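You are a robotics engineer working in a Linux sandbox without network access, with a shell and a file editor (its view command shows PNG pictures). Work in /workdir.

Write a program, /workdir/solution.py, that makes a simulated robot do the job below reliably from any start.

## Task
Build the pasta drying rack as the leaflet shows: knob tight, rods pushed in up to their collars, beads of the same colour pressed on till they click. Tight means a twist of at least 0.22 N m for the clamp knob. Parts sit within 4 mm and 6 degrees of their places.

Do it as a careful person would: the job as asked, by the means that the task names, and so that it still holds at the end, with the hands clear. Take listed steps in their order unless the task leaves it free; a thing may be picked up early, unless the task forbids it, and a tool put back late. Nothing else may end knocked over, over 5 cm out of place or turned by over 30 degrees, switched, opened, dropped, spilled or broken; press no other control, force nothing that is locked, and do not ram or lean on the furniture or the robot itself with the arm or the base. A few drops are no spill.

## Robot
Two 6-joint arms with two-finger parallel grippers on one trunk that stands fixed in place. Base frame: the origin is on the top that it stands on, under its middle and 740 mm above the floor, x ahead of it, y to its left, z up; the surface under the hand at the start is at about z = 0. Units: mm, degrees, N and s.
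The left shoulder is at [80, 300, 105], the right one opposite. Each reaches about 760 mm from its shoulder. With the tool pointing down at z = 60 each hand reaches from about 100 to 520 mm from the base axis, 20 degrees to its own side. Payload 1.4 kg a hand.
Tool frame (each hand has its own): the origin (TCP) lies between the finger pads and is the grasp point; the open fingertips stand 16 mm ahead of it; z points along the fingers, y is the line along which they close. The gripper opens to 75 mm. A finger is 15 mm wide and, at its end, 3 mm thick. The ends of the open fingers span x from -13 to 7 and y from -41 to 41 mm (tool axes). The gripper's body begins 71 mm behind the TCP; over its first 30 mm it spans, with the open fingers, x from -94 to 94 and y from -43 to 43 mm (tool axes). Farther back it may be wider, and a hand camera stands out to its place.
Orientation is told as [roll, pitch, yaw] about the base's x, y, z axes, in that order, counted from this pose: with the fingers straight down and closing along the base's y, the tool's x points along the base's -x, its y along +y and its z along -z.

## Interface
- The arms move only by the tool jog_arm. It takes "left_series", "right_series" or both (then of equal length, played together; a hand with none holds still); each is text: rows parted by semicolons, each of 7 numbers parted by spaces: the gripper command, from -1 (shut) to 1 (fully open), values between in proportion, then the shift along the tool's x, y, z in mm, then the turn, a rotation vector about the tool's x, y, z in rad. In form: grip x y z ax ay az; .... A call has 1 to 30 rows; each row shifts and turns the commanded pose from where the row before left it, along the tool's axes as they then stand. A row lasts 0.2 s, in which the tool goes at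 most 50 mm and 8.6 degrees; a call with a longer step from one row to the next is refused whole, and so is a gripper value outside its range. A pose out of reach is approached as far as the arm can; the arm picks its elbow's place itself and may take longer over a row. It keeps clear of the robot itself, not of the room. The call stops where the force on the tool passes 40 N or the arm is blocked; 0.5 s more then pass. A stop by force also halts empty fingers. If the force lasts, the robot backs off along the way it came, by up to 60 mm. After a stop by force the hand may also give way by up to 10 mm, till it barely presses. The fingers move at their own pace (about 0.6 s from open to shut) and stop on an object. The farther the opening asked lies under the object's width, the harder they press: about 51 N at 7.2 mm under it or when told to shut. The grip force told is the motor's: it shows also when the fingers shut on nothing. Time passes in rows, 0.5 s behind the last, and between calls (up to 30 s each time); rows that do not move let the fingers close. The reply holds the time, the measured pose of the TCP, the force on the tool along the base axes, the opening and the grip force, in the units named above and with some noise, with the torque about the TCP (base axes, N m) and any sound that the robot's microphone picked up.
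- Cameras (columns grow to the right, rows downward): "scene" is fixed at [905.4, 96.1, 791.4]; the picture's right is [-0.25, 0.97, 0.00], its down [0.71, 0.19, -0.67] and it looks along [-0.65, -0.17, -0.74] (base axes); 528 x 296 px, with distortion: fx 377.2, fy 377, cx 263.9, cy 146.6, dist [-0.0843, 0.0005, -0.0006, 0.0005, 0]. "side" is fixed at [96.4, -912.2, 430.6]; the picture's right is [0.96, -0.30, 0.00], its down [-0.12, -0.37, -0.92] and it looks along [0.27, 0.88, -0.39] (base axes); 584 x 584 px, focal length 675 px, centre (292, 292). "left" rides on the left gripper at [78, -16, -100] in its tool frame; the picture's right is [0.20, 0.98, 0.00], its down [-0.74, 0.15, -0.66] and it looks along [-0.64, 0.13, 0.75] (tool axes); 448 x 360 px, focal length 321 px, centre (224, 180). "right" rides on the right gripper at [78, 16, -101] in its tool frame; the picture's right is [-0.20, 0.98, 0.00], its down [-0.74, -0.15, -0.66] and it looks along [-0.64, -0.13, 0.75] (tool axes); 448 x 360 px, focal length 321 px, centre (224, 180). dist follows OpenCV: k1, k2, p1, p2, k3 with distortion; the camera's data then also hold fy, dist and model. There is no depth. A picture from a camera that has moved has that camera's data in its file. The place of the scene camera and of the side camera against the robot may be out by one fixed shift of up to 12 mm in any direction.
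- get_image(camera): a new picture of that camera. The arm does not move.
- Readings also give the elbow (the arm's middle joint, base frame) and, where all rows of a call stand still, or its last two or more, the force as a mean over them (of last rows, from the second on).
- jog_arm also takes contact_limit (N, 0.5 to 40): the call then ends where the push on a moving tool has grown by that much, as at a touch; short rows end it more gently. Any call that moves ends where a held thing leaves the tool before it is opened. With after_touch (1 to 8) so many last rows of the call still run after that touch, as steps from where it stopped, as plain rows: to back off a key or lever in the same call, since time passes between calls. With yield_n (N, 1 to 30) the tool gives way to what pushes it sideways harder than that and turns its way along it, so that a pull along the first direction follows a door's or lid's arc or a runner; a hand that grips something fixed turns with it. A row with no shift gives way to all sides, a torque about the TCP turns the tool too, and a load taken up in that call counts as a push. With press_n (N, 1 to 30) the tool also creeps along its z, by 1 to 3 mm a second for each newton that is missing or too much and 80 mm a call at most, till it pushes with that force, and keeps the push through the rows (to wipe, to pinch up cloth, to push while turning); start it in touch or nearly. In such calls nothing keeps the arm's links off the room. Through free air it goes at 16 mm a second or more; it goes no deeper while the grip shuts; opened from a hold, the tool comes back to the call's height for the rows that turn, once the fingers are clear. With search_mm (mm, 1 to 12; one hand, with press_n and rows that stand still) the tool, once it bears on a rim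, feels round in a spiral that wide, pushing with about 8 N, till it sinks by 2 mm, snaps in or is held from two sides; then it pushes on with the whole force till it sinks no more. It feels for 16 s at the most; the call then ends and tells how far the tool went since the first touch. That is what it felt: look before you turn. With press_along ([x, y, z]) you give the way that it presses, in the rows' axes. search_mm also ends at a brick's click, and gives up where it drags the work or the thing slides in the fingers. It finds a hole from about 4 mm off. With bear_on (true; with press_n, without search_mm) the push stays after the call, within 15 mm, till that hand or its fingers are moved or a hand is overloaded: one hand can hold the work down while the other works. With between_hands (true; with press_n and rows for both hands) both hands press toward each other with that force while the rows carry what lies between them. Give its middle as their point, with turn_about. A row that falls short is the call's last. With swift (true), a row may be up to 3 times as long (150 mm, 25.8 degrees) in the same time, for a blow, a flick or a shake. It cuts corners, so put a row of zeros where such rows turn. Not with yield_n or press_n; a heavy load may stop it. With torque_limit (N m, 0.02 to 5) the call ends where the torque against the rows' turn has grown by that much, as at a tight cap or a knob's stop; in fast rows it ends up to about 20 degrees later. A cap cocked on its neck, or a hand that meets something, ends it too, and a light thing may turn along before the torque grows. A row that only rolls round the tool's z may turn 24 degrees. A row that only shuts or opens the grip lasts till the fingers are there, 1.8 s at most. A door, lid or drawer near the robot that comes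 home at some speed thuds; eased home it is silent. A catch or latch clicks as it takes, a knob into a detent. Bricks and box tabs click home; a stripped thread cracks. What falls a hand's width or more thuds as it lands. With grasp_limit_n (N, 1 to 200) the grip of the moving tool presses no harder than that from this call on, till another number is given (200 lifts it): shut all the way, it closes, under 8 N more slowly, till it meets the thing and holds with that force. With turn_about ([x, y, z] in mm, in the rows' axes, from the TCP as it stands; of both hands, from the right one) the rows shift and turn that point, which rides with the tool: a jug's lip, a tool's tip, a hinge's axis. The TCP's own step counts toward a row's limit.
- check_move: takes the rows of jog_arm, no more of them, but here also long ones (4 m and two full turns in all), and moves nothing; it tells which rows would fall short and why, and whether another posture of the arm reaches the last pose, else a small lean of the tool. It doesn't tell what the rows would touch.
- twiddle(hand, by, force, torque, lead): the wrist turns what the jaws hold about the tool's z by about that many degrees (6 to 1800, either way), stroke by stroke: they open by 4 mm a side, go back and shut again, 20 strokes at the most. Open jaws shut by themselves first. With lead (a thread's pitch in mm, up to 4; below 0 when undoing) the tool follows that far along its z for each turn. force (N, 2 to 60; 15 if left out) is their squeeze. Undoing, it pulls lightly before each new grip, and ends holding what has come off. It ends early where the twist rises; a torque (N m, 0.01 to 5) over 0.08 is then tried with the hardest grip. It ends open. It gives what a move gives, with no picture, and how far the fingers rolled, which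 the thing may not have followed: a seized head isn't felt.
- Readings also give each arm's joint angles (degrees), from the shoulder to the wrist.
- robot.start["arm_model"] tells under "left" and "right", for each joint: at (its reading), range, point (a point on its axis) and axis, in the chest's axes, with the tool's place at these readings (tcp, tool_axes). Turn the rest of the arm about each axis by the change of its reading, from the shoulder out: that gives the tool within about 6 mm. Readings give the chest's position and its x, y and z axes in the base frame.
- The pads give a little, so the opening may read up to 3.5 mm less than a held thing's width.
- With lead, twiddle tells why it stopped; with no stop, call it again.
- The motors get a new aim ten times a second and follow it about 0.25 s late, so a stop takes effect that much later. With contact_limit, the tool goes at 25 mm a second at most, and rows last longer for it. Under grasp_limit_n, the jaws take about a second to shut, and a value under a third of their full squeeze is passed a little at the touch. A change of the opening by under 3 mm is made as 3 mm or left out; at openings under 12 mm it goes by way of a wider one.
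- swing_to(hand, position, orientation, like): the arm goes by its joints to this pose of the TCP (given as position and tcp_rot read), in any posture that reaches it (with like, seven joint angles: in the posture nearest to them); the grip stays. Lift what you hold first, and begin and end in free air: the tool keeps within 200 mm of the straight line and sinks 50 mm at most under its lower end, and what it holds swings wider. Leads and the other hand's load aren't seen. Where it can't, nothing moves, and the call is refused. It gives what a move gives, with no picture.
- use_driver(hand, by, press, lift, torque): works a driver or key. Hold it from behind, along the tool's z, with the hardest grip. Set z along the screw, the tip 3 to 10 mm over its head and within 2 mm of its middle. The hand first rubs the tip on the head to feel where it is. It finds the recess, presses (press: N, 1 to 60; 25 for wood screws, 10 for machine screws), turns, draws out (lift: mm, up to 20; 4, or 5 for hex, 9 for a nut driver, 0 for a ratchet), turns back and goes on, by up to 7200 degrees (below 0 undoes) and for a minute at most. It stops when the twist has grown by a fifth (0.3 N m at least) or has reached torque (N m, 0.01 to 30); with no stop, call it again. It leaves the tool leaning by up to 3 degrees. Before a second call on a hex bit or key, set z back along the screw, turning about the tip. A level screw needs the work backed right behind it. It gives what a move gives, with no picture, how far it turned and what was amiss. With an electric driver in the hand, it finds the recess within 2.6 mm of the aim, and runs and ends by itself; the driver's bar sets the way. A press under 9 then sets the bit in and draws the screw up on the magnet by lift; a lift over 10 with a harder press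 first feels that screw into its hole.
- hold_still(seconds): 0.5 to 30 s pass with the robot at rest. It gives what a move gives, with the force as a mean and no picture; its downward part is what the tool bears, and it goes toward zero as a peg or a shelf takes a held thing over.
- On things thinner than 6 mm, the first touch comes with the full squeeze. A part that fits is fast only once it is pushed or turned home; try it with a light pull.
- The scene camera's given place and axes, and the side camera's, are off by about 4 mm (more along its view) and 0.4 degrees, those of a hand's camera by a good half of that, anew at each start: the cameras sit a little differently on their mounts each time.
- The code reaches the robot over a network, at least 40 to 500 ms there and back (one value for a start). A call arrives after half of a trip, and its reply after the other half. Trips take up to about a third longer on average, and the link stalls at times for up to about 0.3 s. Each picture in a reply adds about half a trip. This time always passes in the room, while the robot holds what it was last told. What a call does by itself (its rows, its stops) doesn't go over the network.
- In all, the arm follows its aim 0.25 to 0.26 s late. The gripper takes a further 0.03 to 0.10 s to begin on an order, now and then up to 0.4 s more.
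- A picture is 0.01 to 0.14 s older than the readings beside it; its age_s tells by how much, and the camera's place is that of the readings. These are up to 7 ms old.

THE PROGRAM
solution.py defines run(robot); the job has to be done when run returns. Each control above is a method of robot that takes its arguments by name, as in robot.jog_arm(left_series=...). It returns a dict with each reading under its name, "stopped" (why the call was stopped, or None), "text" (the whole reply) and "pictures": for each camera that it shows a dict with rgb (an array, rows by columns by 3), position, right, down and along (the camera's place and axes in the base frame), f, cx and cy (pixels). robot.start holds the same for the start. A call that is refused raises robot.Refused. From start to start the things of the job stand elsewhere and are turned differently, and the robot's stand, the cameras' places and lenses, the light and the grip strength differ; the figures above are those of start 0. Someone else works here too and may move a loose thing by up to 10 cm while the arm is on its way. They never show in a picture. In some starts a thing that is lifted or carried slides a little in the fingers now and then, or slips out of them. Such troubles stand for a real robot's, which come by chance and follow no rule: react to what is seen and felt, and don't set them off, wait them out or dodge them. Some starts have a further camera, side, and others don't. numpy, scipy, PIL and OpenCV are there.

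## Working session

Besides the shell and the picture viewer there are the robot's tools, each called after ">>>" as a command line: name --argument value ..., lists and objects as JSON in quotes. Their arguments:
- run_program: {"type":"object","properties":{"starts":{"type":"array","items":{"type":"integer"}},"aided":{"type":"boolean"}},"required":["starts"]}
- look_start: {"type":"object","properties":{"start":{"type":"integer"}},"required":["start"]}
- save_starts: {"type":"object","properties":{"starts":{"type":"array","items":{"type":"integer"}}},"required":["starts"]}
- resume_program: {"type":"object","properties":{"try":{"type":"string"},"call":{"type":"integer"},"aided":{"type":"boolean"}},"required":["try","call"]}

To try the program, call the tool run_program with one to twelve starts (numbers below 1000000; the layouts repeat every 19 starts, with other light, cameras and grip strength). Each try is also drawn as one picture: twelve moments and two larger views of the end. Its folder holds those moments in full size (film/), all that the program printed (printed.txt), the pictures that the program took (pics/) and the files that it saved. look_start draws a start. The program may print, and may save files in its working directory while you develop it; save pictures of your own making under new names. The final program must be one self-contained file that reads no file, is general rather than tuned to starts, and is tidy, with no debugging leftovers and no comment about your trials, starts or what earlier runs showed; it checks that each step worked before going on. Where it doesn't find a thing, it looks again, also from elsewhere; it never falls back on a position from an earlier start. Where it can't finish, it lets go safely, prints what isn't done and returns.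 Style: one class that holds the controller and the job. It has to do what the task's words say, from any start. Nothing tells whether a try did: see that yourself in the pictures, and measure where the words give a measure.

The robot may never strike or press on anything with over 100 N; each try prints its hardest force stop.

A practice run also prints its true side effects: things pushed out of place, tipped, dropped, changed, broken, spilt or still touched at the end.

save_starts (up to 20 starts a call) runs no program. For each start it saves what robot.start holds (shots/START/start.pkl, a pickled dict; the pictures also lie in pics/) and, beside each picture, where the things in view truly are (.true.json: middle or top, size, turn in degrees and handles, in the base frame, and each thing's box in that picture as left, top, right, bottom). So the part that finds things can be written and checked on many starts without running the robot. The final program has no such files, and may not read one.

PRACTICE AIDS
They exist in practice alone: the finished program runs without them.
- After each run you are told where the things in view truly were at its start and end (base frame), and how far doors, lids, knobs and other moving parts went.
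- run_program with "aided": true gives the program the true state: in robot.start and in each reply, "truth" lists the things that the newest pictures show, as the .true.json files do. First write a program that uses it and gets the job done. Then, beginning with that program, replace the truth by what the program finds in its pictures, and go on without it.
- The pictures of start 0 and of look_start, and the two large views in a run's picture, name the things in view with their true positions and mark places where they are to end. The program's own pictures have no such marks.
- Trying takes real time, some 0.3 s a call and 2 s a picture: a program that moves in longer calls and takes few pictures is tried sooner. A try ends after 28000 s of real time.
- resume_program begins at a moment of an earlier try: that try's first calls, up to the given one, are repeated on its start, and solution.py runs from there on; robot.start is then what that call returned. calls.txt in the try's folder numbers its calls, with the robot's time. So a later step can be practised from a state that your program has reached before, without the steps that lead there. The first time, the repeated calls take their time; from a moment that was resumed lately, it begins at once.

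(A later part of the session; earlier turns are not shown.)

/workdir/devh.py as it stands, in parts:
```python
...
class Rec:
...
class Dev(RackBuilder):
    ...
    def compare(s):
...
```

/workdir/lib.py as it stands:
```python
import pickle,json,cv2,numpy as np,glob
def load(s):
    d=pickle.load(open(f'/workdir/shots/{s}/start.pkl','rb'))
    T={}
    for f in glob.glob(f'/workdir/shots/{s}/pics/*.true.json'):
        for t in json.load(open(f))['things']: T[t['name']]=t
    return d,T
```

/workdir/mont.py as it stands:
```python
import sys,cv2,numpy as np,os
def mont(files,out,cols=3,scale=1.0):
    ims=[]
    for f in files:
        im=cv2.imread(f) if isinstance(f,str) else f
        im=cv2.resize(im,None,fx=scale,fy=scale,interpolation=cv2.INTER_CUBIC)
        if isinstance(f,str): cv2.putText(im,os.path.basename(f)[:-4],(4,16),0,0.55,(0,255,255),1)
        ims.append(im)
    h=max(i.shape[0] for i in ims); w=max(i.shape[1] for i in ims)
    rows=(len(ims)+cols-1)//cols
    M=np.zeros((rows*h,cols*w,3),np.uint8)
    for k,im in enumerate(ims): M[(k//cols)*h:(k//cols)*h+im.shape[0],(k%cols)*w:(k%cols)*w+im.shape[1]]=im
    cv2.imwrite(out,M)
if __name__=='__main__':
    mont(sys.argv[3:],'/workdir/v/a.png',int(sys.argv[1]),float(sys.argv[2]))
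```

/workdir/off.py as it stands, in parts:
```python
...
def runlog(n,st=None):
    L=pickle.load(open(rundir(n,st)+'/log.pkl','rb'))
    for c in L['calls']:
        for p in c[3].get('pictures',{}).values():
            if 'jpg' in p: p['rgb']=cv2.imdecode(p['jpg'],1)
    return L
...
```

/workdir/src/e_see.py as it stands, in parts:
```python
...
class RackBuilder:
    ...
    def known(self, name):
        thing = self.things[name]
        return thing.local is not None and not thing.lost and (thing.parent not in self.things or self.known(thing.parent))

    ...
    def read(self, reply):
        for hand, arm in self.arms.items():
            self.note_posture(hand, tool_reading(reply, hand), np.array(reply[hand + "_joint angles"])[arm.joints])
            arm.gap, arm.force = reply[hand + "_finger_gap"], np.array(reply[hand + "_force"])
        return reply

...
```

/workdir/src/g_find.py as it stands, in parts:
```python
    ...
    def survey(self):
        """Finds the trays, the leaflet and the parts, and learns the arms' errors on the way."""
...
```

```bash
cd /workdir && cat src/h_hands.py src/i_fit.py
```

```text
    # ------------------------------------------------------------ choosing grasps

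    def handiest(self, hand, ways, obstacles, gap, limit):
        """Of several ways, each a list of the tool's poses, the cost and the number of the easiest under a limit."""
        best = (limit, None)
        for cost, i in sorted((strain(self.arms[hand], way[0]), i) for i, way in enumerate(ways)):
            if cost >= best[0]:
                break
            best = min(best, (cost + self.trouble(hand, ways[i], obstacles, gap), i), key=lambda choice: choice[0])
        return best

    def best_seat(self, hand, name, grasp, limit=np.inf, parent=None, obstacles=None):
        """Of the seated poses that look the same, the cost of the easiest for a part held so, and that pose."""
        seat = SEATS[name]
        parent = self.place(seat.parent) if parent is None else parent
        if obstacles is None:
            obstacles = self.obstacles(hand, [name, OTHER[hand], seat.parent, "beam", "disc"])
        seats = [seat.local @ same for same in kind_of(name).sames]
        ways = [[parent @ shifted(local, -back * seat.way) @ grasp for back in np.linspace(0, seat.over + HOVER, 3)]
                for local in seats]
        cost, i = self.handiest(hand, ways, obstacles, width_in(name, grasp) + 6, limit)
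        return (np.inf, None) if i is None else (cost, seats[i])

    def best_reach(self, hand, name, lying, grasp, limit=np.inf):
        """Of the grasps that are alike on a part that lies so, the cost of the easiest, and that grasp."""
        kind = kind_of(name)
        tools = [lying @ same @ grasp for same in kind.sames]
        ways = [[T, T @ pose(-APPROACH / 2 * Z), T @ pose(-APPROACH * Z), shifted(T, LIFT * Z)] for T in tools]
        obstacles = self.obstacles(hand, [name, OTHER[hand]])
        cost, i = self.handiest(hand, ways, obstacles, width_in(name, grasp) + kind.opening, limit)
        return (np.inf, None) if i is None else (cost, kind.sames[i] @ grasp)

    def plan_grasp(self, name):
        """The hand and the tool's pose on a part by which it is best taken from where it lies to its seat."""
        kind, best = kind_of(name), (MOST_TROUBLE, None, None)
        for (rank, grasp), hand in product(enumerate(kind.grasps), kind.hands):
            cost = 0.7 * rank + 2 * kind.hands.index(hand)
            cost += self.best_seat(hand, name, grasp, best[0] - cost)[0]
            more, grasp = self.best_reach(hand, name, self.place(name), grasp, best[0] - cost)
            if grasp is not None:
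                best = (cost + more, hand, grasp)
        return best[1:]

    def free_rests(self, name, near):
        """Poses in which a part could lie on the table or the tray clear of all else, nearest to a point first."""
        shape, others = self.things[name].shape, self.solids([name])
        spots = sorted(grid(np.arange(140, 540, 35), np.arange(-400, 401, 35), 0), key=lambda spot: np.linalg.norm(spot - near))
        for spot, rest in product(spots, [rests_of(name)[i] for i in kind_of(name).lays]):
            for turn in range(0, 360, 15) if len(rest.turns) + len(rest.twins) > 1 else [0]:
                T = flat(*spot, turn) @ rest.T
                corners = apply(T, grid(*np.array([shape.low, shape.high]).T))
                levels = {level for corner in corners for level in self.ground(corner)}
                if levels in ({0}, {TRAY_TOP}):
                    T = shifted(T, levels.pop() * Z)
                    if all(gap_between((shape, shifted(T, 25 * Z)), body, 18) >= 18
                           and (body[0].paint == PAINTS.index("tray") or gap_between((shape, T), body, 18) >= 18)
                           for body in others):
                        yield T

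    def laying_pose(self, hand, name, grasp, rest, limit):
        """The pose in which a hand that holds a part so can let go of it for it to come to a rest, or None."""
        shape = self.things[name].shape
        for tilt in kind_of(name).tilts:
            askew = turned(grasp, spin(grasp[:3, 1], tilt), shape.centre)
            _, laid = self.best_reach(hand, name, shifted(rest, 0.2 * abs(tilt) * Z), askew, limit)
            if laid is not None:
                T = rest @ laid @ inv(grasp)
                return shifted(T, (apply(rest, shape.cloud)[:, 2].min() - apply(T, shape.cloud)[:, 2].min()) * Z)
        return None

    def lay_anew(self, name, gives):
        """Lays a part down so that it can then be taken by one of the given pairs of a hand and a grasp."""
        if name in self.holdings():
            takes = [(self.holdings()[name], inv(self.things[name].local))]
        else:
            choices = [(*self.best_reach(hand, name, self.place(name), grasp, MOST_TROUBLE / 2), hand)
                       for hand, grasp in product(HANDS, kind_of(name).holds)]
            takes = [(hand, grasp) for _, grasp, hand in sorted(choices, key=lambda choice: choice[0]) if grasp is not None]
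        need(gives and takes, f"no hand can move the {name}")
        near = 300 * X + 0.7 * Y * np.mean([self.arms[hand].foot[1] for hand in {takes[0][0], *kind_of(name).hands[:1]}])
        for limit, count in ((8, 400), (MOST_TROUBLE / 2, 1500)):
            for rest in islice(self.free_rests(name, near), count):
                if any(self.best_reach(other, name, rest, give, limit)[1] is not None for other, give in gives):
                    for hand, grasp in takes[:5]:
                        T = self.laying_pose(hand, name, grasp, rest, limit)
                        if T is not None:
                            if name not in self.holdings():
                                self.pick(hand, name, grasp)
                            return self.lay(hand, name, T, rest)
        need(False, f"there is no room to turn the {name} round")

    # ------------------------------------------------------------ handling

    def take_in_hand(self, hand, name):
        """The jaws have centred the part and squared it."""
        kind, arm, local = kind_of(name), self.arms[hand], inv(self.place(hand)) @ self.place(name)
        for axis in kind.axes:
            direction = local[:3, :3] @ axis
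            square = direction * ((0, 1, 0) if abs(direction[1]) > 0.7 else (1, 0, 1))
            local = turned(local, align(direction, square), np.zeros(3))
        spread = adjoint(inv(local))
        self.put(name, hand, shifted(local, -Y * local[1, 3]), spread @ doubt((1.5, 0.3, 1.5), (0.8, 2, 0.8)) @ spread.T)
        self.things[name].freedom = spread @ doubt((6, 0.5, 6), (1.5, 8, 1.5)) @ spread.T
        arm.held, arm.width = name, arm.gap

    def see_or_lose(self, hand, name):
        """Looks at a part. One that doesn't show where it should be counts as lost, or else the rack under it."""
        seen = self.look(hand, *self.rack_with(name))[name]
        if seen is False:
            self.things["base" if name in self.fitted else name].lost = True
            need(False, f"the {name} is not where it was")
        return seen

    def rack_with(self, name):
        """The things to look at along with a part."""
        return [*filter(self.fitted.__contains__, ("post", "beam")), name] if name in self.fitted else [name]

    def grip(self, hand, name, grasp):
        """Goes to a part and shuts the jaws on it."""
        arm, width = self.arms[hand], width_in(name, grasp)
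        self.make_room(hand, self.place(name))
        self.set_gap(hand, width + kind_of(name).opening)
        need(self.travel(hand, self.place(name) @ grasp @ pose(-APPROACH * Z)), f"there is no way to the {name}")
        for back in (18, 0):
            self.see_or_lose(hand, name)
            self.weigh(hand)
            self.move(hand, self.place(name) @ grasp @ pose(-back * Z), 8)
        self.settle(hand, self.place(name) @ grasp, within=1.3)
        self.set_gap(hand, 0)
        if abs(arm.gap - width + 1) > 3.5:
            self.set_gap(hand, width + kind_of(name).opening)
            self.move(hand, self.place(hand) @ pose(-APPROACH * Z), 10)
            self.see_or_lose(hand, name)
            need(False, f"the jaws missed the {name}")
        self.take_in_hand(hand, name)

    def pick(self, hand, name, grasp):
        self.grip(hand, name, grasp)
        self.move(hand, shifted(self.place(hand), LIFT * Z), 8)
        self.look(hand)

    def let_go(self, hand, opening):
        """Ends any push, opens the jaws so much wider and draws the tool back along the fingers."""
        arm = self.arms[hand]
        arm.held = None
        self.move(hand, self.place(hand))
        self.set_gap(hand, arm.gap + opening)
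        self.move(hand, self.place(hand) @ pose(-45 * Z), 10)

    def tool_for(self, name, T):
        """Where the tool must be for the part in its jaws to be at T."""
        return T @ inv(self.things[name].local)

    def lay(self, hand, name, T, rest):
        """Sets a part down at T and lets it come to its rest."""
        self.make_room(hand, T)
        need(self.travel(hand, self.tool_for(name, shifted(T, LIFT * Z))), f"there is no way to lay the {name} down")
        self.look(hand)
        self.move(hand, self.tool_for(name, shifted(T, 4 * Z)), 8)
        self.weigh(hand)
        self.move(hand, self.tool_for(name, shifted(T, -2 * Z)), 3)
        self.put_lying(name, rest, 4, 3)
        self.let_go(hand, kind_of(name).opening)
        self.see_or_lose(hand, name)

    def fetch(self, name):
        """Gets a part into a hand that can take it to its seat; where no hand can, it is laid down anew first."""
        kind, hand = kind_of(name), self.holdings().get(name)
        if hand and self.best_seat(hand, name, inv(self.things[name].local))[0] < MOST_TROUBLE:
            return hand
        self.locate(name)
        if hand or self.plan_grasp(name)[0] is None:
            self.lay_anew(name, [(other, grasp) for other, grasp in product(kind.hands, kind.grasps)
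                                 if self.best_seat(other, name, grasp)[0] < MOST_TROUBLE / 2])
        hand, grasp = self.plan_grasp(name)
        need(hand, f"no hand can take the {name}")
        self.pick(hand, name, grasp)
        return hand

    # ------------------------------------------------------------ fitting a part

    def off_seat(self, name):
        """Where a part's tip is against its seat, in its parent's axes."""
        seat = SEATS[name]
        return apply(inv(self.place(seat.parent)) @ self.place(name), seat.tip) - apply(seat.local, seat.tip)

    def short_of_seat(self, name):
        return -self.off_seat(name) @ SEATS[name].way

    def near_seat(self, name, short, aside):
        return self.short_of_seat(name) < short and np.linalg.norm(np.cross(self.off_seat(name), SEATS[name].way)) < aside

    def way_in(self, name):
        """The direction in which a part goes to its seat."""
        return self.place(SEATS[name].parent)[:3, :3] @ SEATS[name].way

    def leave_in(self, name, short=0.0):
        """Notes that a part sits on its parent, so far short of its seat."""
        seat = SEATS[name]
        self.fitted.add(name)
        self.put(name, seat.parent, shifted(seat.local, -short * seat.way), kind_of(name).play)
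        self.things[name].freedom = np.zeros((6, 6))

    def renew_rack(self, but=None):
        """Finds the base if it is lost, and sets the estimate of the post and the beam back into their seats."""
        self.locate("base")
        self.loosen("base", doubt((1, 1, 0), (0, 0, 0.5)))
        for name in self.fitted & {"post", "beam"} - {but}:
            yaw = np.clip(yaw_of(self.things[name].local), -3, 3)
            self.put(name, SEATS[name].parent, SEATS[name].local @ flat(0, 0, 0, yaw), kind_of(name).play)

    def tool_at(self, name, local, back, aside=0):
        """The tool's pose with its part a length back from the seat."""
        seat = SEATS[name]
        return self.tool_for(name, self.place(seat.parent) @ shifted(local, aside - back * seat.way))

    def bring(self, name):
        """Takes a part to just before its seat. Gives the hand, and the seat as it suits that hand."""
        self.renew_rack()
        hand = self.fetch(name)
        self.make_room(hand)
        _, local = self.best_seat(hand, name, inv(self.things[name].local))
        need(local is not None and self.travel(hand, self.tool_at(name, local, SEATS[name].over + HOVER)),
             f"there is no way to the seat of the {name}")
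        return hand, local

    def take_hold(self, name):
        """Takes hold of a part that is in its hole. Gives the hand and the seat."""
        kind, seat = kind_of(name), SEATS[name]
        choices = [(*self.best_reach(hand, name, self.place(name), grasp), hand, 0.7 * rank)
                   for (rank, grasp), hand in product(enumerate(kind.grasps), kind.hands)]
        _, grasp, hand, _ = min(choices, key=lambda choice: choice[0] + choice[3])
        need(grasp is not None, f"the {name} is out of reach")
        self.allow_for_play()
        self.grip(hand, name, grasp)
        self.expect(name, seat.parent, shifted(seat.local, -self.short_of_seat(name) * seat.way),
                    doubt(0.5 + 20 * np.abs(seat.way), 1 + 50 * np.abs(seat.way)))
        return hand, seat.local

    def allow_for_play(self):
        """Work on the rods turns the beam in its play and rocks the rack."""
        if "knob" in self.fitted:
            self.loosen("beam", RACK_PLAY)

    def watch(self, hand, name, local):
        """Posts the other hand's camera where it sees the parent while the part goes in."""
        seat, extra = SEATS[name], []
        for back in np.linspace(0, seat.over, 3):
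            T = self.tool_at(name, local, back)
            q = self.aim(hand, T)
            extra += self.load(hand, T) + ([] if q is None else self.bodies(hand, q))
        points, distance, toward, lean = seat.watch
        toward *= np.sign(self.arms[hand].foot[1])
        self.go_see(OTHER[hand], apply(self.place(seat.parent), points), distance, toward, lean, 125, extra)

    def sight(self, hand, name):
        """Looks at a held part and its parent with both hands' cameras."""
        parent = SEATS[name].parent
        self.allow_for_play()
        seen = [self.look(eye, *self.rack_with(parent), name) for eye in (OTHER[hand], hand)]
        if not any(view[parent] for view in seen):
            self.things["base"].lost = True
            need(False, f"the {parent} is not where it was")
        need(any(view[name] for view in seen), f"the {name} does not show in the fingers")

    def advance(self, hand, name, local, probe, aside):
        """Takes a part in as deep as the probe. Tells whether it has kept up with the hand's command."""
        back = SEATS[name].depth - probe
        self.move(hand, self.tool_at(name, local, back, aside), 3 if probe < 30 else 6)
        if self.short_of_seat(name) < back + 4.5 and probe < 30 and back:
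            self.sight(hand, name)
        return self.short_of_seat(name) < back + 4.5

    def enter(self, hand, name, local):
        """Finds the way in for a held part. Each miss makes the places around it less likely."""
        seat = SEATS[name]
        across = ring(seat.way, 4)[:2]
        cells = grid(*[np.arange(-6, 6.1, 0.5)] * 2, 0)[:, :2]
        catches = np.exp(-(np.linalg.norm(cells[:, None] - cells, axis=2) / 1.6) ** 2)
        odds = np.ones(len(cells))
        if seat.over > seat.depth:
            self.sight(hand, name)
            self.move(hand, self.tool_at(name, local, seat.depth + 10), 6)
        for attempt in range(14):
            if attempt % 2 == 0:
                self.sight(hand, name)
                self.weigh(hand)
            slopes = across @ local[:3, :3] @ np.c_[np.eye(3), np.cross(np.eye(3), seat.tip).T]
            spread = slopes @ self.spread_between(seat.parent, name) @ slopes.T + (0.8 + 0.12 * attempt) ** 2 * np.eye(2)
            prior = (1 + (cells @ np.linalg.inv(spread) * cells).sum(1) / 4) ** -3
            aside = cells[(catches @ (odds * prior)).argmax()] @ across
            for _ in range(3):
                self.move(hand, self.tool_at(name, local, seat.depth + 3.5, aside), 4)
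                self.weigh(hand)
                if np.linalg.norm(across @ (self.off_seat(name) - aside)) < 1.2:
                    break
            start = self.off_seat(name)
            if self.advance(hand, name, local, seat.probes[0], aside):
                tip, along = adjoint(pose(seat.tip)), np.abs(seat.way @ local[:3, :3])
                self.expect(name, seat.parent, shifted(local, -self.short_of_seat(name) * seat.way),
                            tip @ doubt(0.7 + 50 * along, 50) @ tip.T)
                return
            tried = across @ (start + self.off_seat(name)) / 2
            odds *= 1 - 0.8 * np.exp(-(np.linalg.norm(cells - tried, axis=1) / 1.4) ** 2)
            self.move(hand, self.tool_at(name, local, seat.depth + 9, aside), 5)
        need(False, f"the {name} found no way in")

    def rub(self, hand, name, force):
        """Presses a caught part on lightly and sweeps its tip to and fro, a little turned each time, so that it slips in."""
        arm, way = self.arms[hand], self.way_in(name)
        tip, (first, second) = apply(self.things[name].local, SEATS[name].tip), ring(way, 4)[:2]
        leads = [flex(arm, arm.q, force * (way + 1.1 * np.sin(8 * turn) * (np.cos(turn) * first + np.sin(turn) * second)),
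                      point=tip) for turn in np.r_[0, np.linspace(0, np.pi, 57)]]
        arm.push = leads[-1]
        self.drive({hand: [chain(arm, arm.q + arm.sag + lead)[0] for lead in leads]})

    def work_in(self, hand, name, local):
        """Takes an entered part on, stage by stage. Where it catches or binds, it is eased back and lined up anew."""
        seat = SEATS[name]
        for before, probe in zip(seat.probes, seat.probes[1:]):
            caught, attempt = probe < 30, 0
            while self.short_of_seat(name) > seat.depth - probe and not self.advance(hand, name, local, probe, 0):
                attempt += 1
                need(attempt < 8, f"the {name} is stuck in its hole")
                back = seat.depth - before + 2 if caught else self.short_of_seat(name) + 2
                aside = self.random.normal(size=2) @ ring(seat.way, 4)[:2] * 0.3 * (attempt - 1)
                self.move(hand, self.tool_at(name, local, back, aside), 4)
                if attempt % 2 == 0 or not caught:
                    self.sight(hand, name)
                    self.move(hand, self.tool_at(name, local, back, aside), 4)
                if caught:
                    self.weigh(hand)
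                    self.move(hand, self.tool_at(name, local, back - 3, aside), 3)
                    self.rub(hand, name, min(1 + 0.25 * attempt, 2))

    def insert(self, name):
        """Gets a part into its hole, as deep as it goes without a push. Gives the hand and the seat."""
        entered = name in self.fitted
        hand, local = self.take_hold(name) if entered else self.bring(name)
        self.watch(hand, name, local)
        if not entered:
            self.enter(hand, name, local)
        self.work_in(hand, name, local)
        return hand, local

    def push_home(self, hand, local):
        """Pushes the part in a hand home, checks that it is, and lets go."""
        name = self.arms[hand].held
        for more in (0, 1, 2):
            self.move(hand, self.tool_at(name, local, 0), 5, (SEATS[name].force + more) * self.way_in(name))
            self.sight(hand, name)
            if self.short_of_seat(name) < 2:
                break
        need(self.short_of_seat(name) < 3, f"the {name} did not go home")
        self.release(hand)

    def release(self, hand, short=0.0):
        """Lets go of a part that sits so far short of its seat."""
        name = self.arms[hand].held
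        self.leave_in(name, short)
        self.let_go(hand, kind_of(name).opening)

    def is_home(self, name):
        """Looks whether a fitted part sits in its seat."""
        self.renew_rack(name)
        self.allow_for_play()
        self.loosen(name, doubt(3 * np.abs(SEATS[name].way), 0))
        for hand in kind_of(name).hands:
            self.make_room(hand)
            if self.go_see(hand, apply(self.place(name), -20 * SEATS[name].way), 240, None, 20):
                if self.see_or_lose(hand, name):
                    return self.short_of_seat(name) < 2.5
        need(False, f"the {name} can't be seen in its seat")

    def fit(self, name):
        if name not in self.fitted or not self.is_home(name):
            self.push_home(*self.insert(name))

    def draw_off(self, hand, name):
        """Draws a part back from its seat in short steps, which keep the pull light. Tells whether it came."""
        stalls = 0
        while self.short_of_seat(name) < SEATS[name].over + HOVER - 5 and stalls < 3:
            before = self.short_of_seat(name)
            self.move(hand, shifted(self.place(hand), -10 * self.way_in(name)), 5)
            stalls += self.short_of_seat(name) < before + 4
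        return stalls < 3

    def recover(self):
        """After a failed attempt: ends any push, draws a loose part off its seat and takes the hands off the rack."""
        self.drive({hand: self.commands(hand, [self.place(hand)], 10) for hand in HANDS})
        for name, hand in self.holdings().items():
            seat = SEATS[name]
            if name not in self.fitted and self.near_seat(name, seat.over + 5, 25):
                if not seat.way[2] and self.near_seat(name, seat.stays, 6) or not self.draw_off(hand, name):
                    self.fitted.add(name)
        for hand, arm in self.arms.items():
            if arm.held in self.fitted:
                self.release(hand, max(self.short_of_seat(arm.held), 0))
            elif not arm.held and self.clearance(hand, arm.q, self.solids(), 8) < 8:
                self.let_go(hand, 18 * (arm.grip == -1))
```

```bash
cd /workdir && cat src/j_job.py src/z_run.py; cat st.sh lg.sh
```

```text
    # ------------------------------------------------------------ the job

    def rack_trouble(self, base, limit):
        """How awkward the rest of the job is with the base at a pose; infinite over the limit."""
        obstacles = [(self.things[name].shape, self.place(name)) for name in ("leaflet", "mast") if self.known(name)]
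        post = base @ SEATS["post"].local
        beam, total = post @ SEATS["beam"].local, 0
        parents = {"red rod": beam, "red bead": beam @ SEATS["red rod"].local, "blue rod": beam,
                   "blue bead": beam @ SEATS["blue rod"].local, "beam": post}
        for name, parent in parents.items():
            kind, least = kind_of(name), limit - total
            for (rank, grasp), hand in product(enumerate(kind.grasps), kind.hands):
                least = min(least, 0.7 * rank + self.best_seat(hand, name, grasp, least - 0.7 * rank, parent, obstacles)[0])
            total += least
            if total >= limit - 1e-6:
                return np.inf
        return total

    def slide_way(self, goal):
        """Poses of the base, from where it is to a goal, along which it touches nothing; or None."""
        start, shape = self.place("base"), self.things["base"].shape
        others = self.solids(["base", *self.fitted])

        def room(T):
            return min(gap_between((shape, shifted(T, -2 * Z)), body, 10) for body in others)

        least = min(room(start), 6) - 0.5
        for corner in (blend(start, goal, 0.5), pose(goal[:3, 3], start[:3, :3]), pose(start[:3, 3], goal[:3, :3])):
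            way = paced([start, corner, goal], 15)
            if room(goal) > 7 and all(room(T) > least for T in way):
                return way
        return None

    def best_base_way(self):
        """The way to a place where both hands can work on the rack; empty if the base is well enough where it is."""
        start = self.place("base")
        best = (self.rack_trouble(start, GOOD_RACK), [])
        if np.isfinite(best[0]):
            return []
        goals = [flat(x, y, 0, yaw) for x, y, yaw in grid(range(230, 400, 20), range(-90, 31, 20), range(-10, 26, 7))]
        best = (3 * GOOD_RACK, [])
        for effort, i in sorted((size_of(offset(start, goal)) @ (0.03, 0.05), i) for i, goal in enumerate(goals)):
            if effort + EASIEST_RACK > best[0]:
                break
            way = self.slide_way(goals[i])
            if way:
                best = min(best, (effort + self.rack_trouble(goals[i], best[0] - effort), way), key=lambda choice: choice[0])
        return best[1]

    def drag_base(self, way):
        """Takes the post and slides the base along as much of a way as one grasp allows."""
        kind, post, best = kind_of("post"), self.things["post"].local, (0, 0, None, None)
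        for hand, same, (rank, grasp) in product(HANDS, kind.sames, enumerate(kind.grasps)):
            obstacles, cost, count = self.obstacles(hand, ["post", "base", OTHER[hand]]), 0, 0
            if self.trouble(hand, [self.place("post") @ same @ grasp @ pose(-APPROACH * Z)], obstacles, 60) < 8:
                for T in way:
                    cost = max(cost, strain(self.arms[hand], T @ post @ same @ grasp)
                               + self.trouble(hand, [T @ post @ same @ grasp], obstacles, 60))
                    if cost > 8:
                        break
                    count += 1
            best = max(best, (count, -cost - rank, hand, same @ grasp), key=lambda choice: choice[:2])
        count, _, hand, grasp = best
        need(count, "no hand can move the base")
        self.grip(hand, "post", grasp)
        held = inv(self.place("base")) @ self.place(hand)
        for first in range(0, count, 4):
            part = way[first:min(first + 4, count)]
            step = part[-1][:3, 3] - (self.place(hand) @ inv(held))[:3, 3]
            force = DRAG_FORCE * unit(step * (1, 1, 0)) * min(np.linalg.norm(step) / 20, 1) * (first + 4 < count)
            self.drive({hand: self.commands(hand, [T @ held for T in part], 8, force, point=inv(held)[:3, 3])})
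        T = self.place(hand) @ inv(held)
        self.put_lying("base", flat(*T[:2, 3], 0, yaw_of(T)), 4, 3)
        self.release(hand)
        self.see_or_lose(hand, "post")

    def place_base(self):
        """Slides the base, where that is needed, till its length points away from the robot and there is room round it."""
        for _ in range(4):
            self.locate("base")
            if abs(wrap(yaw_of(self.place("base")) - 10)) > 90:
                self.put_lying("base", self.place("base") @ flat(0, 0, 0, 180), 2, 1)
            way = self.best_base_way()
            if not way or (size_of(offset(way[0], way[-1])) < (15, 6)).all():
                return
            self.drag_base(way)

    def fit_beam(self):
        if "beam" not in self.fitted and "beam" not in self.holdings():
            self.place_base()
        self.fit("beam")

    def start_knob(self):
        """Sets the knob on the stud."""
        if "knob" not in self.fitted:
            hand, local = self.insert("knob")
            self.move(hand, self.tool_at("knob", local, KNOB_TRAVEL), 5, -SEATS["knob"].force * Z)
            self.release(hand, KNOB_TRAVEL)

    def knob_tool(self, yaw):
        return flat(*self.place("knob")[:3, 3], yaw) @ kind_of("knob").grasps[0]

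    def knob_stroke(self):
        """The hand with the widest stroke on the knob, and the stroke's compass directions, clockwise."""
        strokes = []
        for hand, arm in self.arms.items():
            obstacles = self.obstacles(hand, [OTHER[hand], "post", "disc", "knob"])
            yaws = bearing(arm, self.place("knob")[:3, 3]) + np.arange(55, -56, -10)
            free = [self.trouble(hand, [self.knob_tool(yaw)], obstacles, 50) < 3 for yaw in yaws]
            strokes += [(hand, [yaw for yaw, _ in run]) for good, run in groupby(zip(yaws, free), lambda entry: entry[1]) if good]
        need(strokes, "no hand can turn the knob")
        return max(strokes, key=lambda stroke: len(stroke[1]))

    def twist_on_knob(self, hand, reply):
        lever = (self.place(hand) - self.place("knob"))[:3, 3] / 1000
        return reply[hand + "_moment"][2] + np.cross(lever, self.arms[hand].force)[2]

    def swivel(self, hand, yaw, pace=45.0, force=(0, 0, 0), **options):
        """Turns the tool about the knob's axis to a compass direction."""
        turns = yaw + np.linspace(wrap(heading_of(self.place(hand)) - yaw), 0, 12)
        return self.drive({hand: self.commands(hand, [self.knob_tool(turn) for turn in turns], pace, force)}, **options)

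    def wring(self, hand, yaws):
        """Turns the knob on in small steps, through one stroke at the most. Tells whether it is tight."""
        for yaw in np.arange(yaws[0] - 4, yaws[-1], -4):
            reply = self.move(hand, self.knob_tool(yaw), 20, -5 * Z)
            if self.twist_on_knob(hand, reply) > TIGHT and self.twist_on_knob(hand, self.pause(hand, 3)) > TIGHT:
                return True
        return False

    def tighten_knob(self):
        """Turns the knob down stroke by stroke, and from the first resistance on in small steps till it is tight."""
        self.renew_rack()
        hand, yaws = self.knob_stroke()
        knob, middle, snug, tight = self.things["knob"], np.mean(yaws), False, False
        self.make_room(hand)
        self.set_gap(hand, 48)
        need(self.travel(hand, self.knob_tool(middle) @ pose(-40 * Z)), "there is no way to the knob")
        for stroke in range(45):
            if stroke % 4 == 0 or snug:
                self.loosen("knob", doubt((0, 0, 0.7), 0))
                self.see_or_lose(hand, "knob")
            self.weigh(hand)
            if stroke == 0:
                self.move(hand, self.knob_tool(middle), 10)
            self.swivel(hand, yaws[0])
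            self.settle(hand, self.knob_tool(yaws[0]), within=1.5, tries=1)
            self.set_gap(hand, 0)
            need(abs(self.arms[hand].gap - kind_of("knob").widths[0]) < 3, "the jaws missed the knob")
            if snug:
                tight = self.wring(hand, yaws)
            else:
                snug = not self.swivel(hand, yaws[-1], 40, -3 * Z * (stroke < 5), torque_limit=0.3)["done"]
            sunk = wrap(yaws[0] - heading_of(self.place(hand))) / 360 * KNOB_PITCH
            knob.local = shifted(knob.local, -min(sunk, max(self.short_of_seat("knob"), 0)) * Z)
            if snug or stroke < 5:
                self.move(hand, self.place(hand))
            self.set_gap(hand, 48)
            if tight:
                break
        self.swivel(hand, middle)
        self.move(hand, self.place(hand) @ pose(-40 * Z), 10)
        need(tight, "the knob does not get tight")
        need(self.is_home("knob"), "the knob is stuck above the disc")

    def press_bead(self, name, rod):
        """Presses the bead and its rod together, one in each hand, till it clicks."""
        way, tools = self.place(rod)[:3, 1], {hand: self.place(hand) for hand in HANDS}
        points = {"left": self.things[name].local[:3, 3], "right": np.zeros(3)}
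        clicked = False
        for force in (3, 7, *range(11, SEATS[name].force + 1, 3)):
            reply = self.drive({hand: self.commands(hand, [tools[hand]], 5, sign * force * way, point=points[hand])
                                for hand, sign in (("left", -1), ("right", 1))})
            clicked = any(sound in str(reply.get("heard")) for sound in ("click", "snap"))
            if clicked or not reply["done"] or max(size_of(offset(tools[hand], self.place(hand)))[0] for hand in HANDS) > 18:
                break
        self.drive({hand: self.commands(hand, [tools[hand]], 8) for hand in HANDS})
        need(clicked, f"the {name} did not click")

    def fit_bead(self, name):
        rod = SEATS[name].parent
        if name not in self.fitted:
            hand, local = self.bring(name)
            steady = self.take_hold(rod)
            self.enter(hand, name, local)
            self.press_bead(name, rod)
            self.release(hand)
            self.push_home(*steady)

    def put_down(self):
        """Lets go of the rack and lays down whatever the hands still hold."""
        self.recover()
        for name in self.holdings():
            self.lay_anew(name, list(product(HANDS, kind_of(name).holds)))

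    def attempt(self, step, *arguments):
        """Tries a step several times, from other sides and in tighter postures. Tells whether it has worked."""
        for count, self.swerve in enumerate((0, 0, 20, -20, 35, -35, 10, -10)):
            self.guard = SELF_GUARDS[count > 1]
            try:
                if count:
                    self.recover()
                step(*arguments)
                return True
            except (RuntimeError, self.robot.Refused) as error:
                print("Trouble:", error)
        return False

    def build(self):
        rods, beads = ([f"{colour} {kind}" for colour in COLOURS] for kind in ("rod", "bead"))
        steps = [("finding the parts", self.survey), ("post", self.fit, "post"), ("beam", self.fit_beam),
                 ("disc", self.fit, "disc"), ("knob", self.start_knob), ("tightening the knob", self.tighten_knob),
                 *((rod, self.fit, rod) for rod in rods), *((bead, self.fit_bead, bead) for bead in beads),
                 *((f"last check of the {rod}", self.fit, rod) for rod in rods)]
        while steps and self.attempt(*steps[0][1:]):
            del steps[0]
        if steps:
            print("Not done:", ", ".join(step[0] for step in steps))
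            self.attempt(self.put_down)
        for hand in HANDS:
            self.attempt(self.park, hand)


def run(robot):
    RackBuilder(robot).build()
#!/bin/bash
# st.sh run start : step summary
grep -E "=== (STEP|REC)|FAIL|TRUTH .|Traceback" runs/$(printf %03d $1)_start$2/log.txt | sed 's/  */ /g; s/\[ /[/g; s/=== //' | sed '2d' | cut -c1-${W:-230}
#!/bin/bash
# lg.sh run [start] [from-pattern]
d=$(ls -d runs/$(printf %03d $1)_start${2:-*} | head -1)
sed -n "/${3:-.}/,\$p" $d/log.txt | grep -v -E "^(left|right|chest|time)[_ :]" | sed 's/  */ /g; s/\[ /[/g; s/ \]/]/g' | cut -c1-${W:-260}
```

```bash
cd /workdir && cat off.py; ls runs | tail -30
```

```text
# offline: load the whole source + harness, replay recorded calls
import sys,glob,pickle,os
for _f in sorted(glob.glob('/workdir/src/[a-y]_*.py')): globals().setdefault('_src',[]).append(open(_f).read())
exec(compile(''.join(_src)+open('/workdir/devh.py').read(),'src','exec'))
from mont import mont
from lib import load
from dev import draw,rundir,tpose
from shapes_dev import NAMES
LOG=sys.stdout; CKS=False
def runlog(n,st=None):
    L=pickle.load(open(rundir(n,st)+'/log.pkl','rb'))
    for c in L['calls']:
        for p in c[3].get('pictures',{}).values():
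            if 'jpg' in p: p['rgb']=cv2.imdecode(p['jpg'],1)
    return L
class Replay:
    Refused=RuntimeError
    def __init__(s,L): s.start=L['start']; s.it=iter(L['calls']); s.fake=not any(c[2].get('camera')=='scene' for c in L['calls'])
    def __getattr__(s,k):
        def call(**kw):
            if kw.get('camera')=='scene' and s.fake: return s.start
            c=next(s.it); assert c[1]==k,(c[0],c[1],k); return c[3]
        return call
def truth_poses(t):
    o={NAMES[n][0]:tpose(v,NAMES[n][2],NAMES[n][1]) for n,v in t.items() if n in NAMES}
    if 'pasta drying rack leaflet' in t: o['leaflet']=tpose(t['pasta drying rack leaflet'],0,90)@pose((-96.5,0,0))
    return o
def overlay(L,n,marks=None,scale=1,crop=None,gamma=.7):
    c=[c for c in L['calls'] if c[0]==n][0]; cam=c[2]['camera']; v=SimpleNamespace(rgb=c[3]['pictures'][cam]['rgb']); it=[]
    for name,ok,px,sup in (L['marks'] if marks is None else marks).get(n,[]):
        it+=[(px[sup>.25],(255,0,0) if ok else (255,255,0)),(px[sup<=.25],(0,0,255))]
    im=draw(v,it,scale,crop,gamma,cam in HANDS); cv2.putText(im,'%d %s'%(n,cam),(4,16),0,.55,(0,255,255),2); return im
def ck(n,tag,st=None):
    k,d=pickle.load(open(rundir(n,st)+'/ck_%s.pkl'%tag,'rb')); c=Dev.__new__(Dev); c.__dict__.update(d); upgrade(c); return c
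def errors(c,T):
    o=[]
    for n,P in T.items():
        if not c.known(n): o.append(n+' MISSING'); continue
        per=1 if n in('disc','knob') else 180 if n in ('base','post') else 360
        o.append('%s %s %.0f'%(n,(c.place(n)-P)[:3,3].round().astype(int),wrap(yaw_of(c.place(n))-yaw_of(P),per)))
    return ' | '.join(o)
008_start28
009_start0
009_start23
009_start28
010_start5
011_start5
012_start5
013_start5
014_start5
015_start5
016_start5
017_start5
018_start5
019_start5
020_start5
021_start5
022_start5
023_start5
024_start5
025_start5
026_start5
027_start5
028_start5
029_start5
030_start5
031_start20
031_start29
031_start38
031_start47
032_start3
```

```bash
cd /workdir && cat > t45.py <<'EOF'
from off import *
import off
run,st=int(sys.argv[1]),int(sys.argv[2])
L=runlog(run,st)
class Rp(Replay):
    # skips to the next call of the asked kind
    def __init__(s,L): s.start=L['start']; s.calls=L['calls']; s.i=0
    def __getattr__(s,k):
        def call(**kw):
            if k=='get_image':
                while not(s.calls[s.i][1]==k and s.calls[s.i][2]==kw): s.i+=1
                s.i+=1; return s.calls[s.i-1][3]
            if s.calls[s.i][1]==k: s.i+=1
            j=s.i-1
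            return s.calls[j][3]
        return call
c=Dev(Rec(Rp(L)))
t=time.time(); c.survey(); print(time.time()-t)
c.compare()
print([n for n in c.things if not c.known(n)])
EOF
python3 t45.py 31 29 2>&1 | grep -E "find|TRUTH|Error|Trace|^\[|^[0-9]|line" | cut -c1-400
```

```text
Traceback (most recent call last):
  File "/workdir/t45.py", line 18, in <module>
  File "src", line 1451, in survey
  File "src", line 1444, in look_round
  File "src", line 1429, in scene_shot
  File "src", line 2173, in call
  File "/workdir/t45.py", line 11, in call
IndexError: list index out of range
```

```bash
cd /workdir && python3 - <<'EOF'
from off import *
L=runlog(31,29)
print([(c[0],c[1][:3],c[2].get('camera','')) for c in L['calls'][:45]])
EOF
```

```text
[(1, 'jog', ''), (2, 'jog', ''), (3, 'jog', ''), (4, 'jog', ''), (5, 'jog', ''), (6, 'get', 'left'), (7, 'get', 'scene'), (8, 'jog', ''), (9, 'get', 'left'), (10, 'jog', ''), (11, 'get', 'left'), (12, 'jog', ''), (13, 'get', 'right'), (14, 'get', 'scene'), (15, 'jog', ''), (16, 'get', 'right'), (17, 'jog', ''), (18, 'get', 'right'), (19, 'jog', ''), (20, 'get', 'right'), (21, 'jog', ''), (22, 'get', 'right'), (23, 'jog', ''), (24, 'get', 'right'), (25, 'jog', ''), (26, 'get', 'left'), (27, 'jog', ''), (28, 'get', 'left'), (29, 'jog', ''), (30, 'get', 'left'), (31, 'jog', ''), (32, 'jog', ''), (33, 'jog', ''), (34, 'get', 'left'), (35, 'jog', ''), (36, 'get', 'left'), (37, 'jog', ''), (38, 'jog', ''), (39, 'jog', ''), (40, 'get', 'left'), (41, 'jog', ''), (42, 'jog', ''), (43, 'get', 'right'), (44, 'get', 'left'), (45, 'jog', '')]
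```

```bash
cd /workdir && python3 - <<'EOF'
s=open('t45.py').read()
s=s.replace("            if k=='get_image':\n","            if kw.get('camera')=='scene' and s.i==0: return s.start\n            if k=='get_image':\n")
open('t45.py','w').write(s)
EOF
python3 t45.py 31 29 2>&1 | grep -E "find|TRUTH|Error|Trace|^\[|^[0-9]|line" | cut -c1-500
```

```text
   find base True 1.2s [(0.87, [281, 26, 0], 20, 0), (0.87, [281, 17, 0], 10, 0), (0.87, [281, 17, 0], 0, 0), (0.38, [263, -1, 0], -80, 0)]
   find tray True 0.4s [(0.66, [329, 248, 0], 11, 0), (0.66, [329, 248, 0], 3, 0), (0.57, [329, 239, 0], -5, 0), (0.5, [329, 205, 0], 3, 0)]
   find holder True 0.8s [(0.58, [295, -255, 0], 15, 0), (0.55, [320, -255, 0], 10, 0), (0.55, [313, -246, 0], 5, 0), (0.44, [295, -255, 0], 10, 0)]
   find leaflet True 2.8s [(0.88, [470, 10, 0], 0, 0), (0.88, [470, 10, 0], 0, 0), (0.79, [480, 0, 0], 0, 0), (0.4, [480, 30, 0], -5, 0)]
   find post True 1.1s [(0.81, [419, 336, 4], 0, 0), (0.56, [425, 342, 4], 0, 0), (0.46, [419, 342, 4], 30, 0), (0.36, [425, 342, 4], 30, 0)]
   find red rod True 1.0s [(0.66, [300, -264, 29], 8, 0), (0.65, [300, -264, 29], 11, 0), (0.65, [296, -264, 29], 11, 0), (0.54, [296, -264, 29], 14, 0)]
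   find yellow rod True 1.1s [(0.74, [348, -252, 29], 14, 0), (0.74, [348, -252, 29], 11, 0), (0.74, [348, -252, 29], 11, 0), (0.74, [348, -256, 29], 14, 0)]
   find green rod True 1.1s [(0.72, [396, -244, 29], 11, 0), (0.72, [396, -244, 29], 11, 0), (0.72, [396, -244, 29], 8, 0), (0.41, [300, -260, 29], 11, 0)]
   find blue rod True 1.3s [(0.73, [252, -272, 29], 11, 0), (0.73, [248, -272, 29], 14, 0), (0.73, [248, -272, 29], 11, 0), (0.48, [252, -280, 29], 11, 0)]
   find beam True 7.5s [(0.73, [335, 171, 29], 6, 0), (0.73, [335, 165, 29], 6, 0), (0.73, [335, 165, 29], 0, 0), (0.73, [335, 165, 29], 0, 0)]
   find red bead True 1.0s [(0.69, [246, 254, 26], 0, 0), (0.69, [246, 254, 26], 0, 0), (0.68, [246, 250, 26], 0, 0), (0.63, [246, 253, 26], 180, 0)]
   find yellow bead True 1.1s [(0.72, [302, 254, 26], 0, 0), (0.72, [302, 254, 26], 0, 0), (0.72, [302, 254, 26], 0, 0), (0.69, [302, 254, 26], 30, 0)]
   find green bead True 0.8s [(0.71, [242, 326, 26], 0, 0), (0.71, [242, 326, 26], 0, 0), (0.7, [242, 325, 26], 180, 0), (0.7, [242, 325, 26], 180, 0)]
   find blue bead True 1.0s [(0.81, [298, 329, 26], 180, 0), (0.81, [298, 329, 26], 180, 0), (0.8, [298, 329, 26], 0, 0), (0.8, [298, 329, 26], 0, 0)]
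   find disc True 0.5s [(0.78, [354, 334, 16], 0, 0), (0.78, [350, 330, 16], 0, 0), (0.23, [334, 110, 16], 0, 0), (0.18, [270, 106, 16], 0, 0)]
   find knob True 0.6s [(0.71, [382, 230, 16], 0, 0), (0.71, [382, 230, 16], 0, 0), (0.71, [382, 226, 16], 0, 0), (0.16, [310, 130, 16], 0, 0)]
28.014314889907837
      TRUTH base [278  11  15] y-81 t0 e[0 0 2] | post [407 335  95] y-87 t0 e[ 2  2 -1] | beam [337 165  29] y-87 t0 e[0 1 0] | disc [352 331  22] y-87 t0 e[2 0 0] | red rod [ 299 -261   29] y11 t90 e[-2  0  0] | yellow rod [ 348 -252   29] y11 t90 e[-2  0  0] | green rod [ 397 -243   29] y11 t90 e[-2  1  0] | blue rod [ 250 -271   29] y11 t90 e[-2  1  0] | knob [382 228  31] y-102 t0 e[0 0 0] | red bead [247 250  26] y163 t90 e[0 1 0] | yellow bead [301 253  26] y163 t90 e[2 1 0] | green bead 
[]
```

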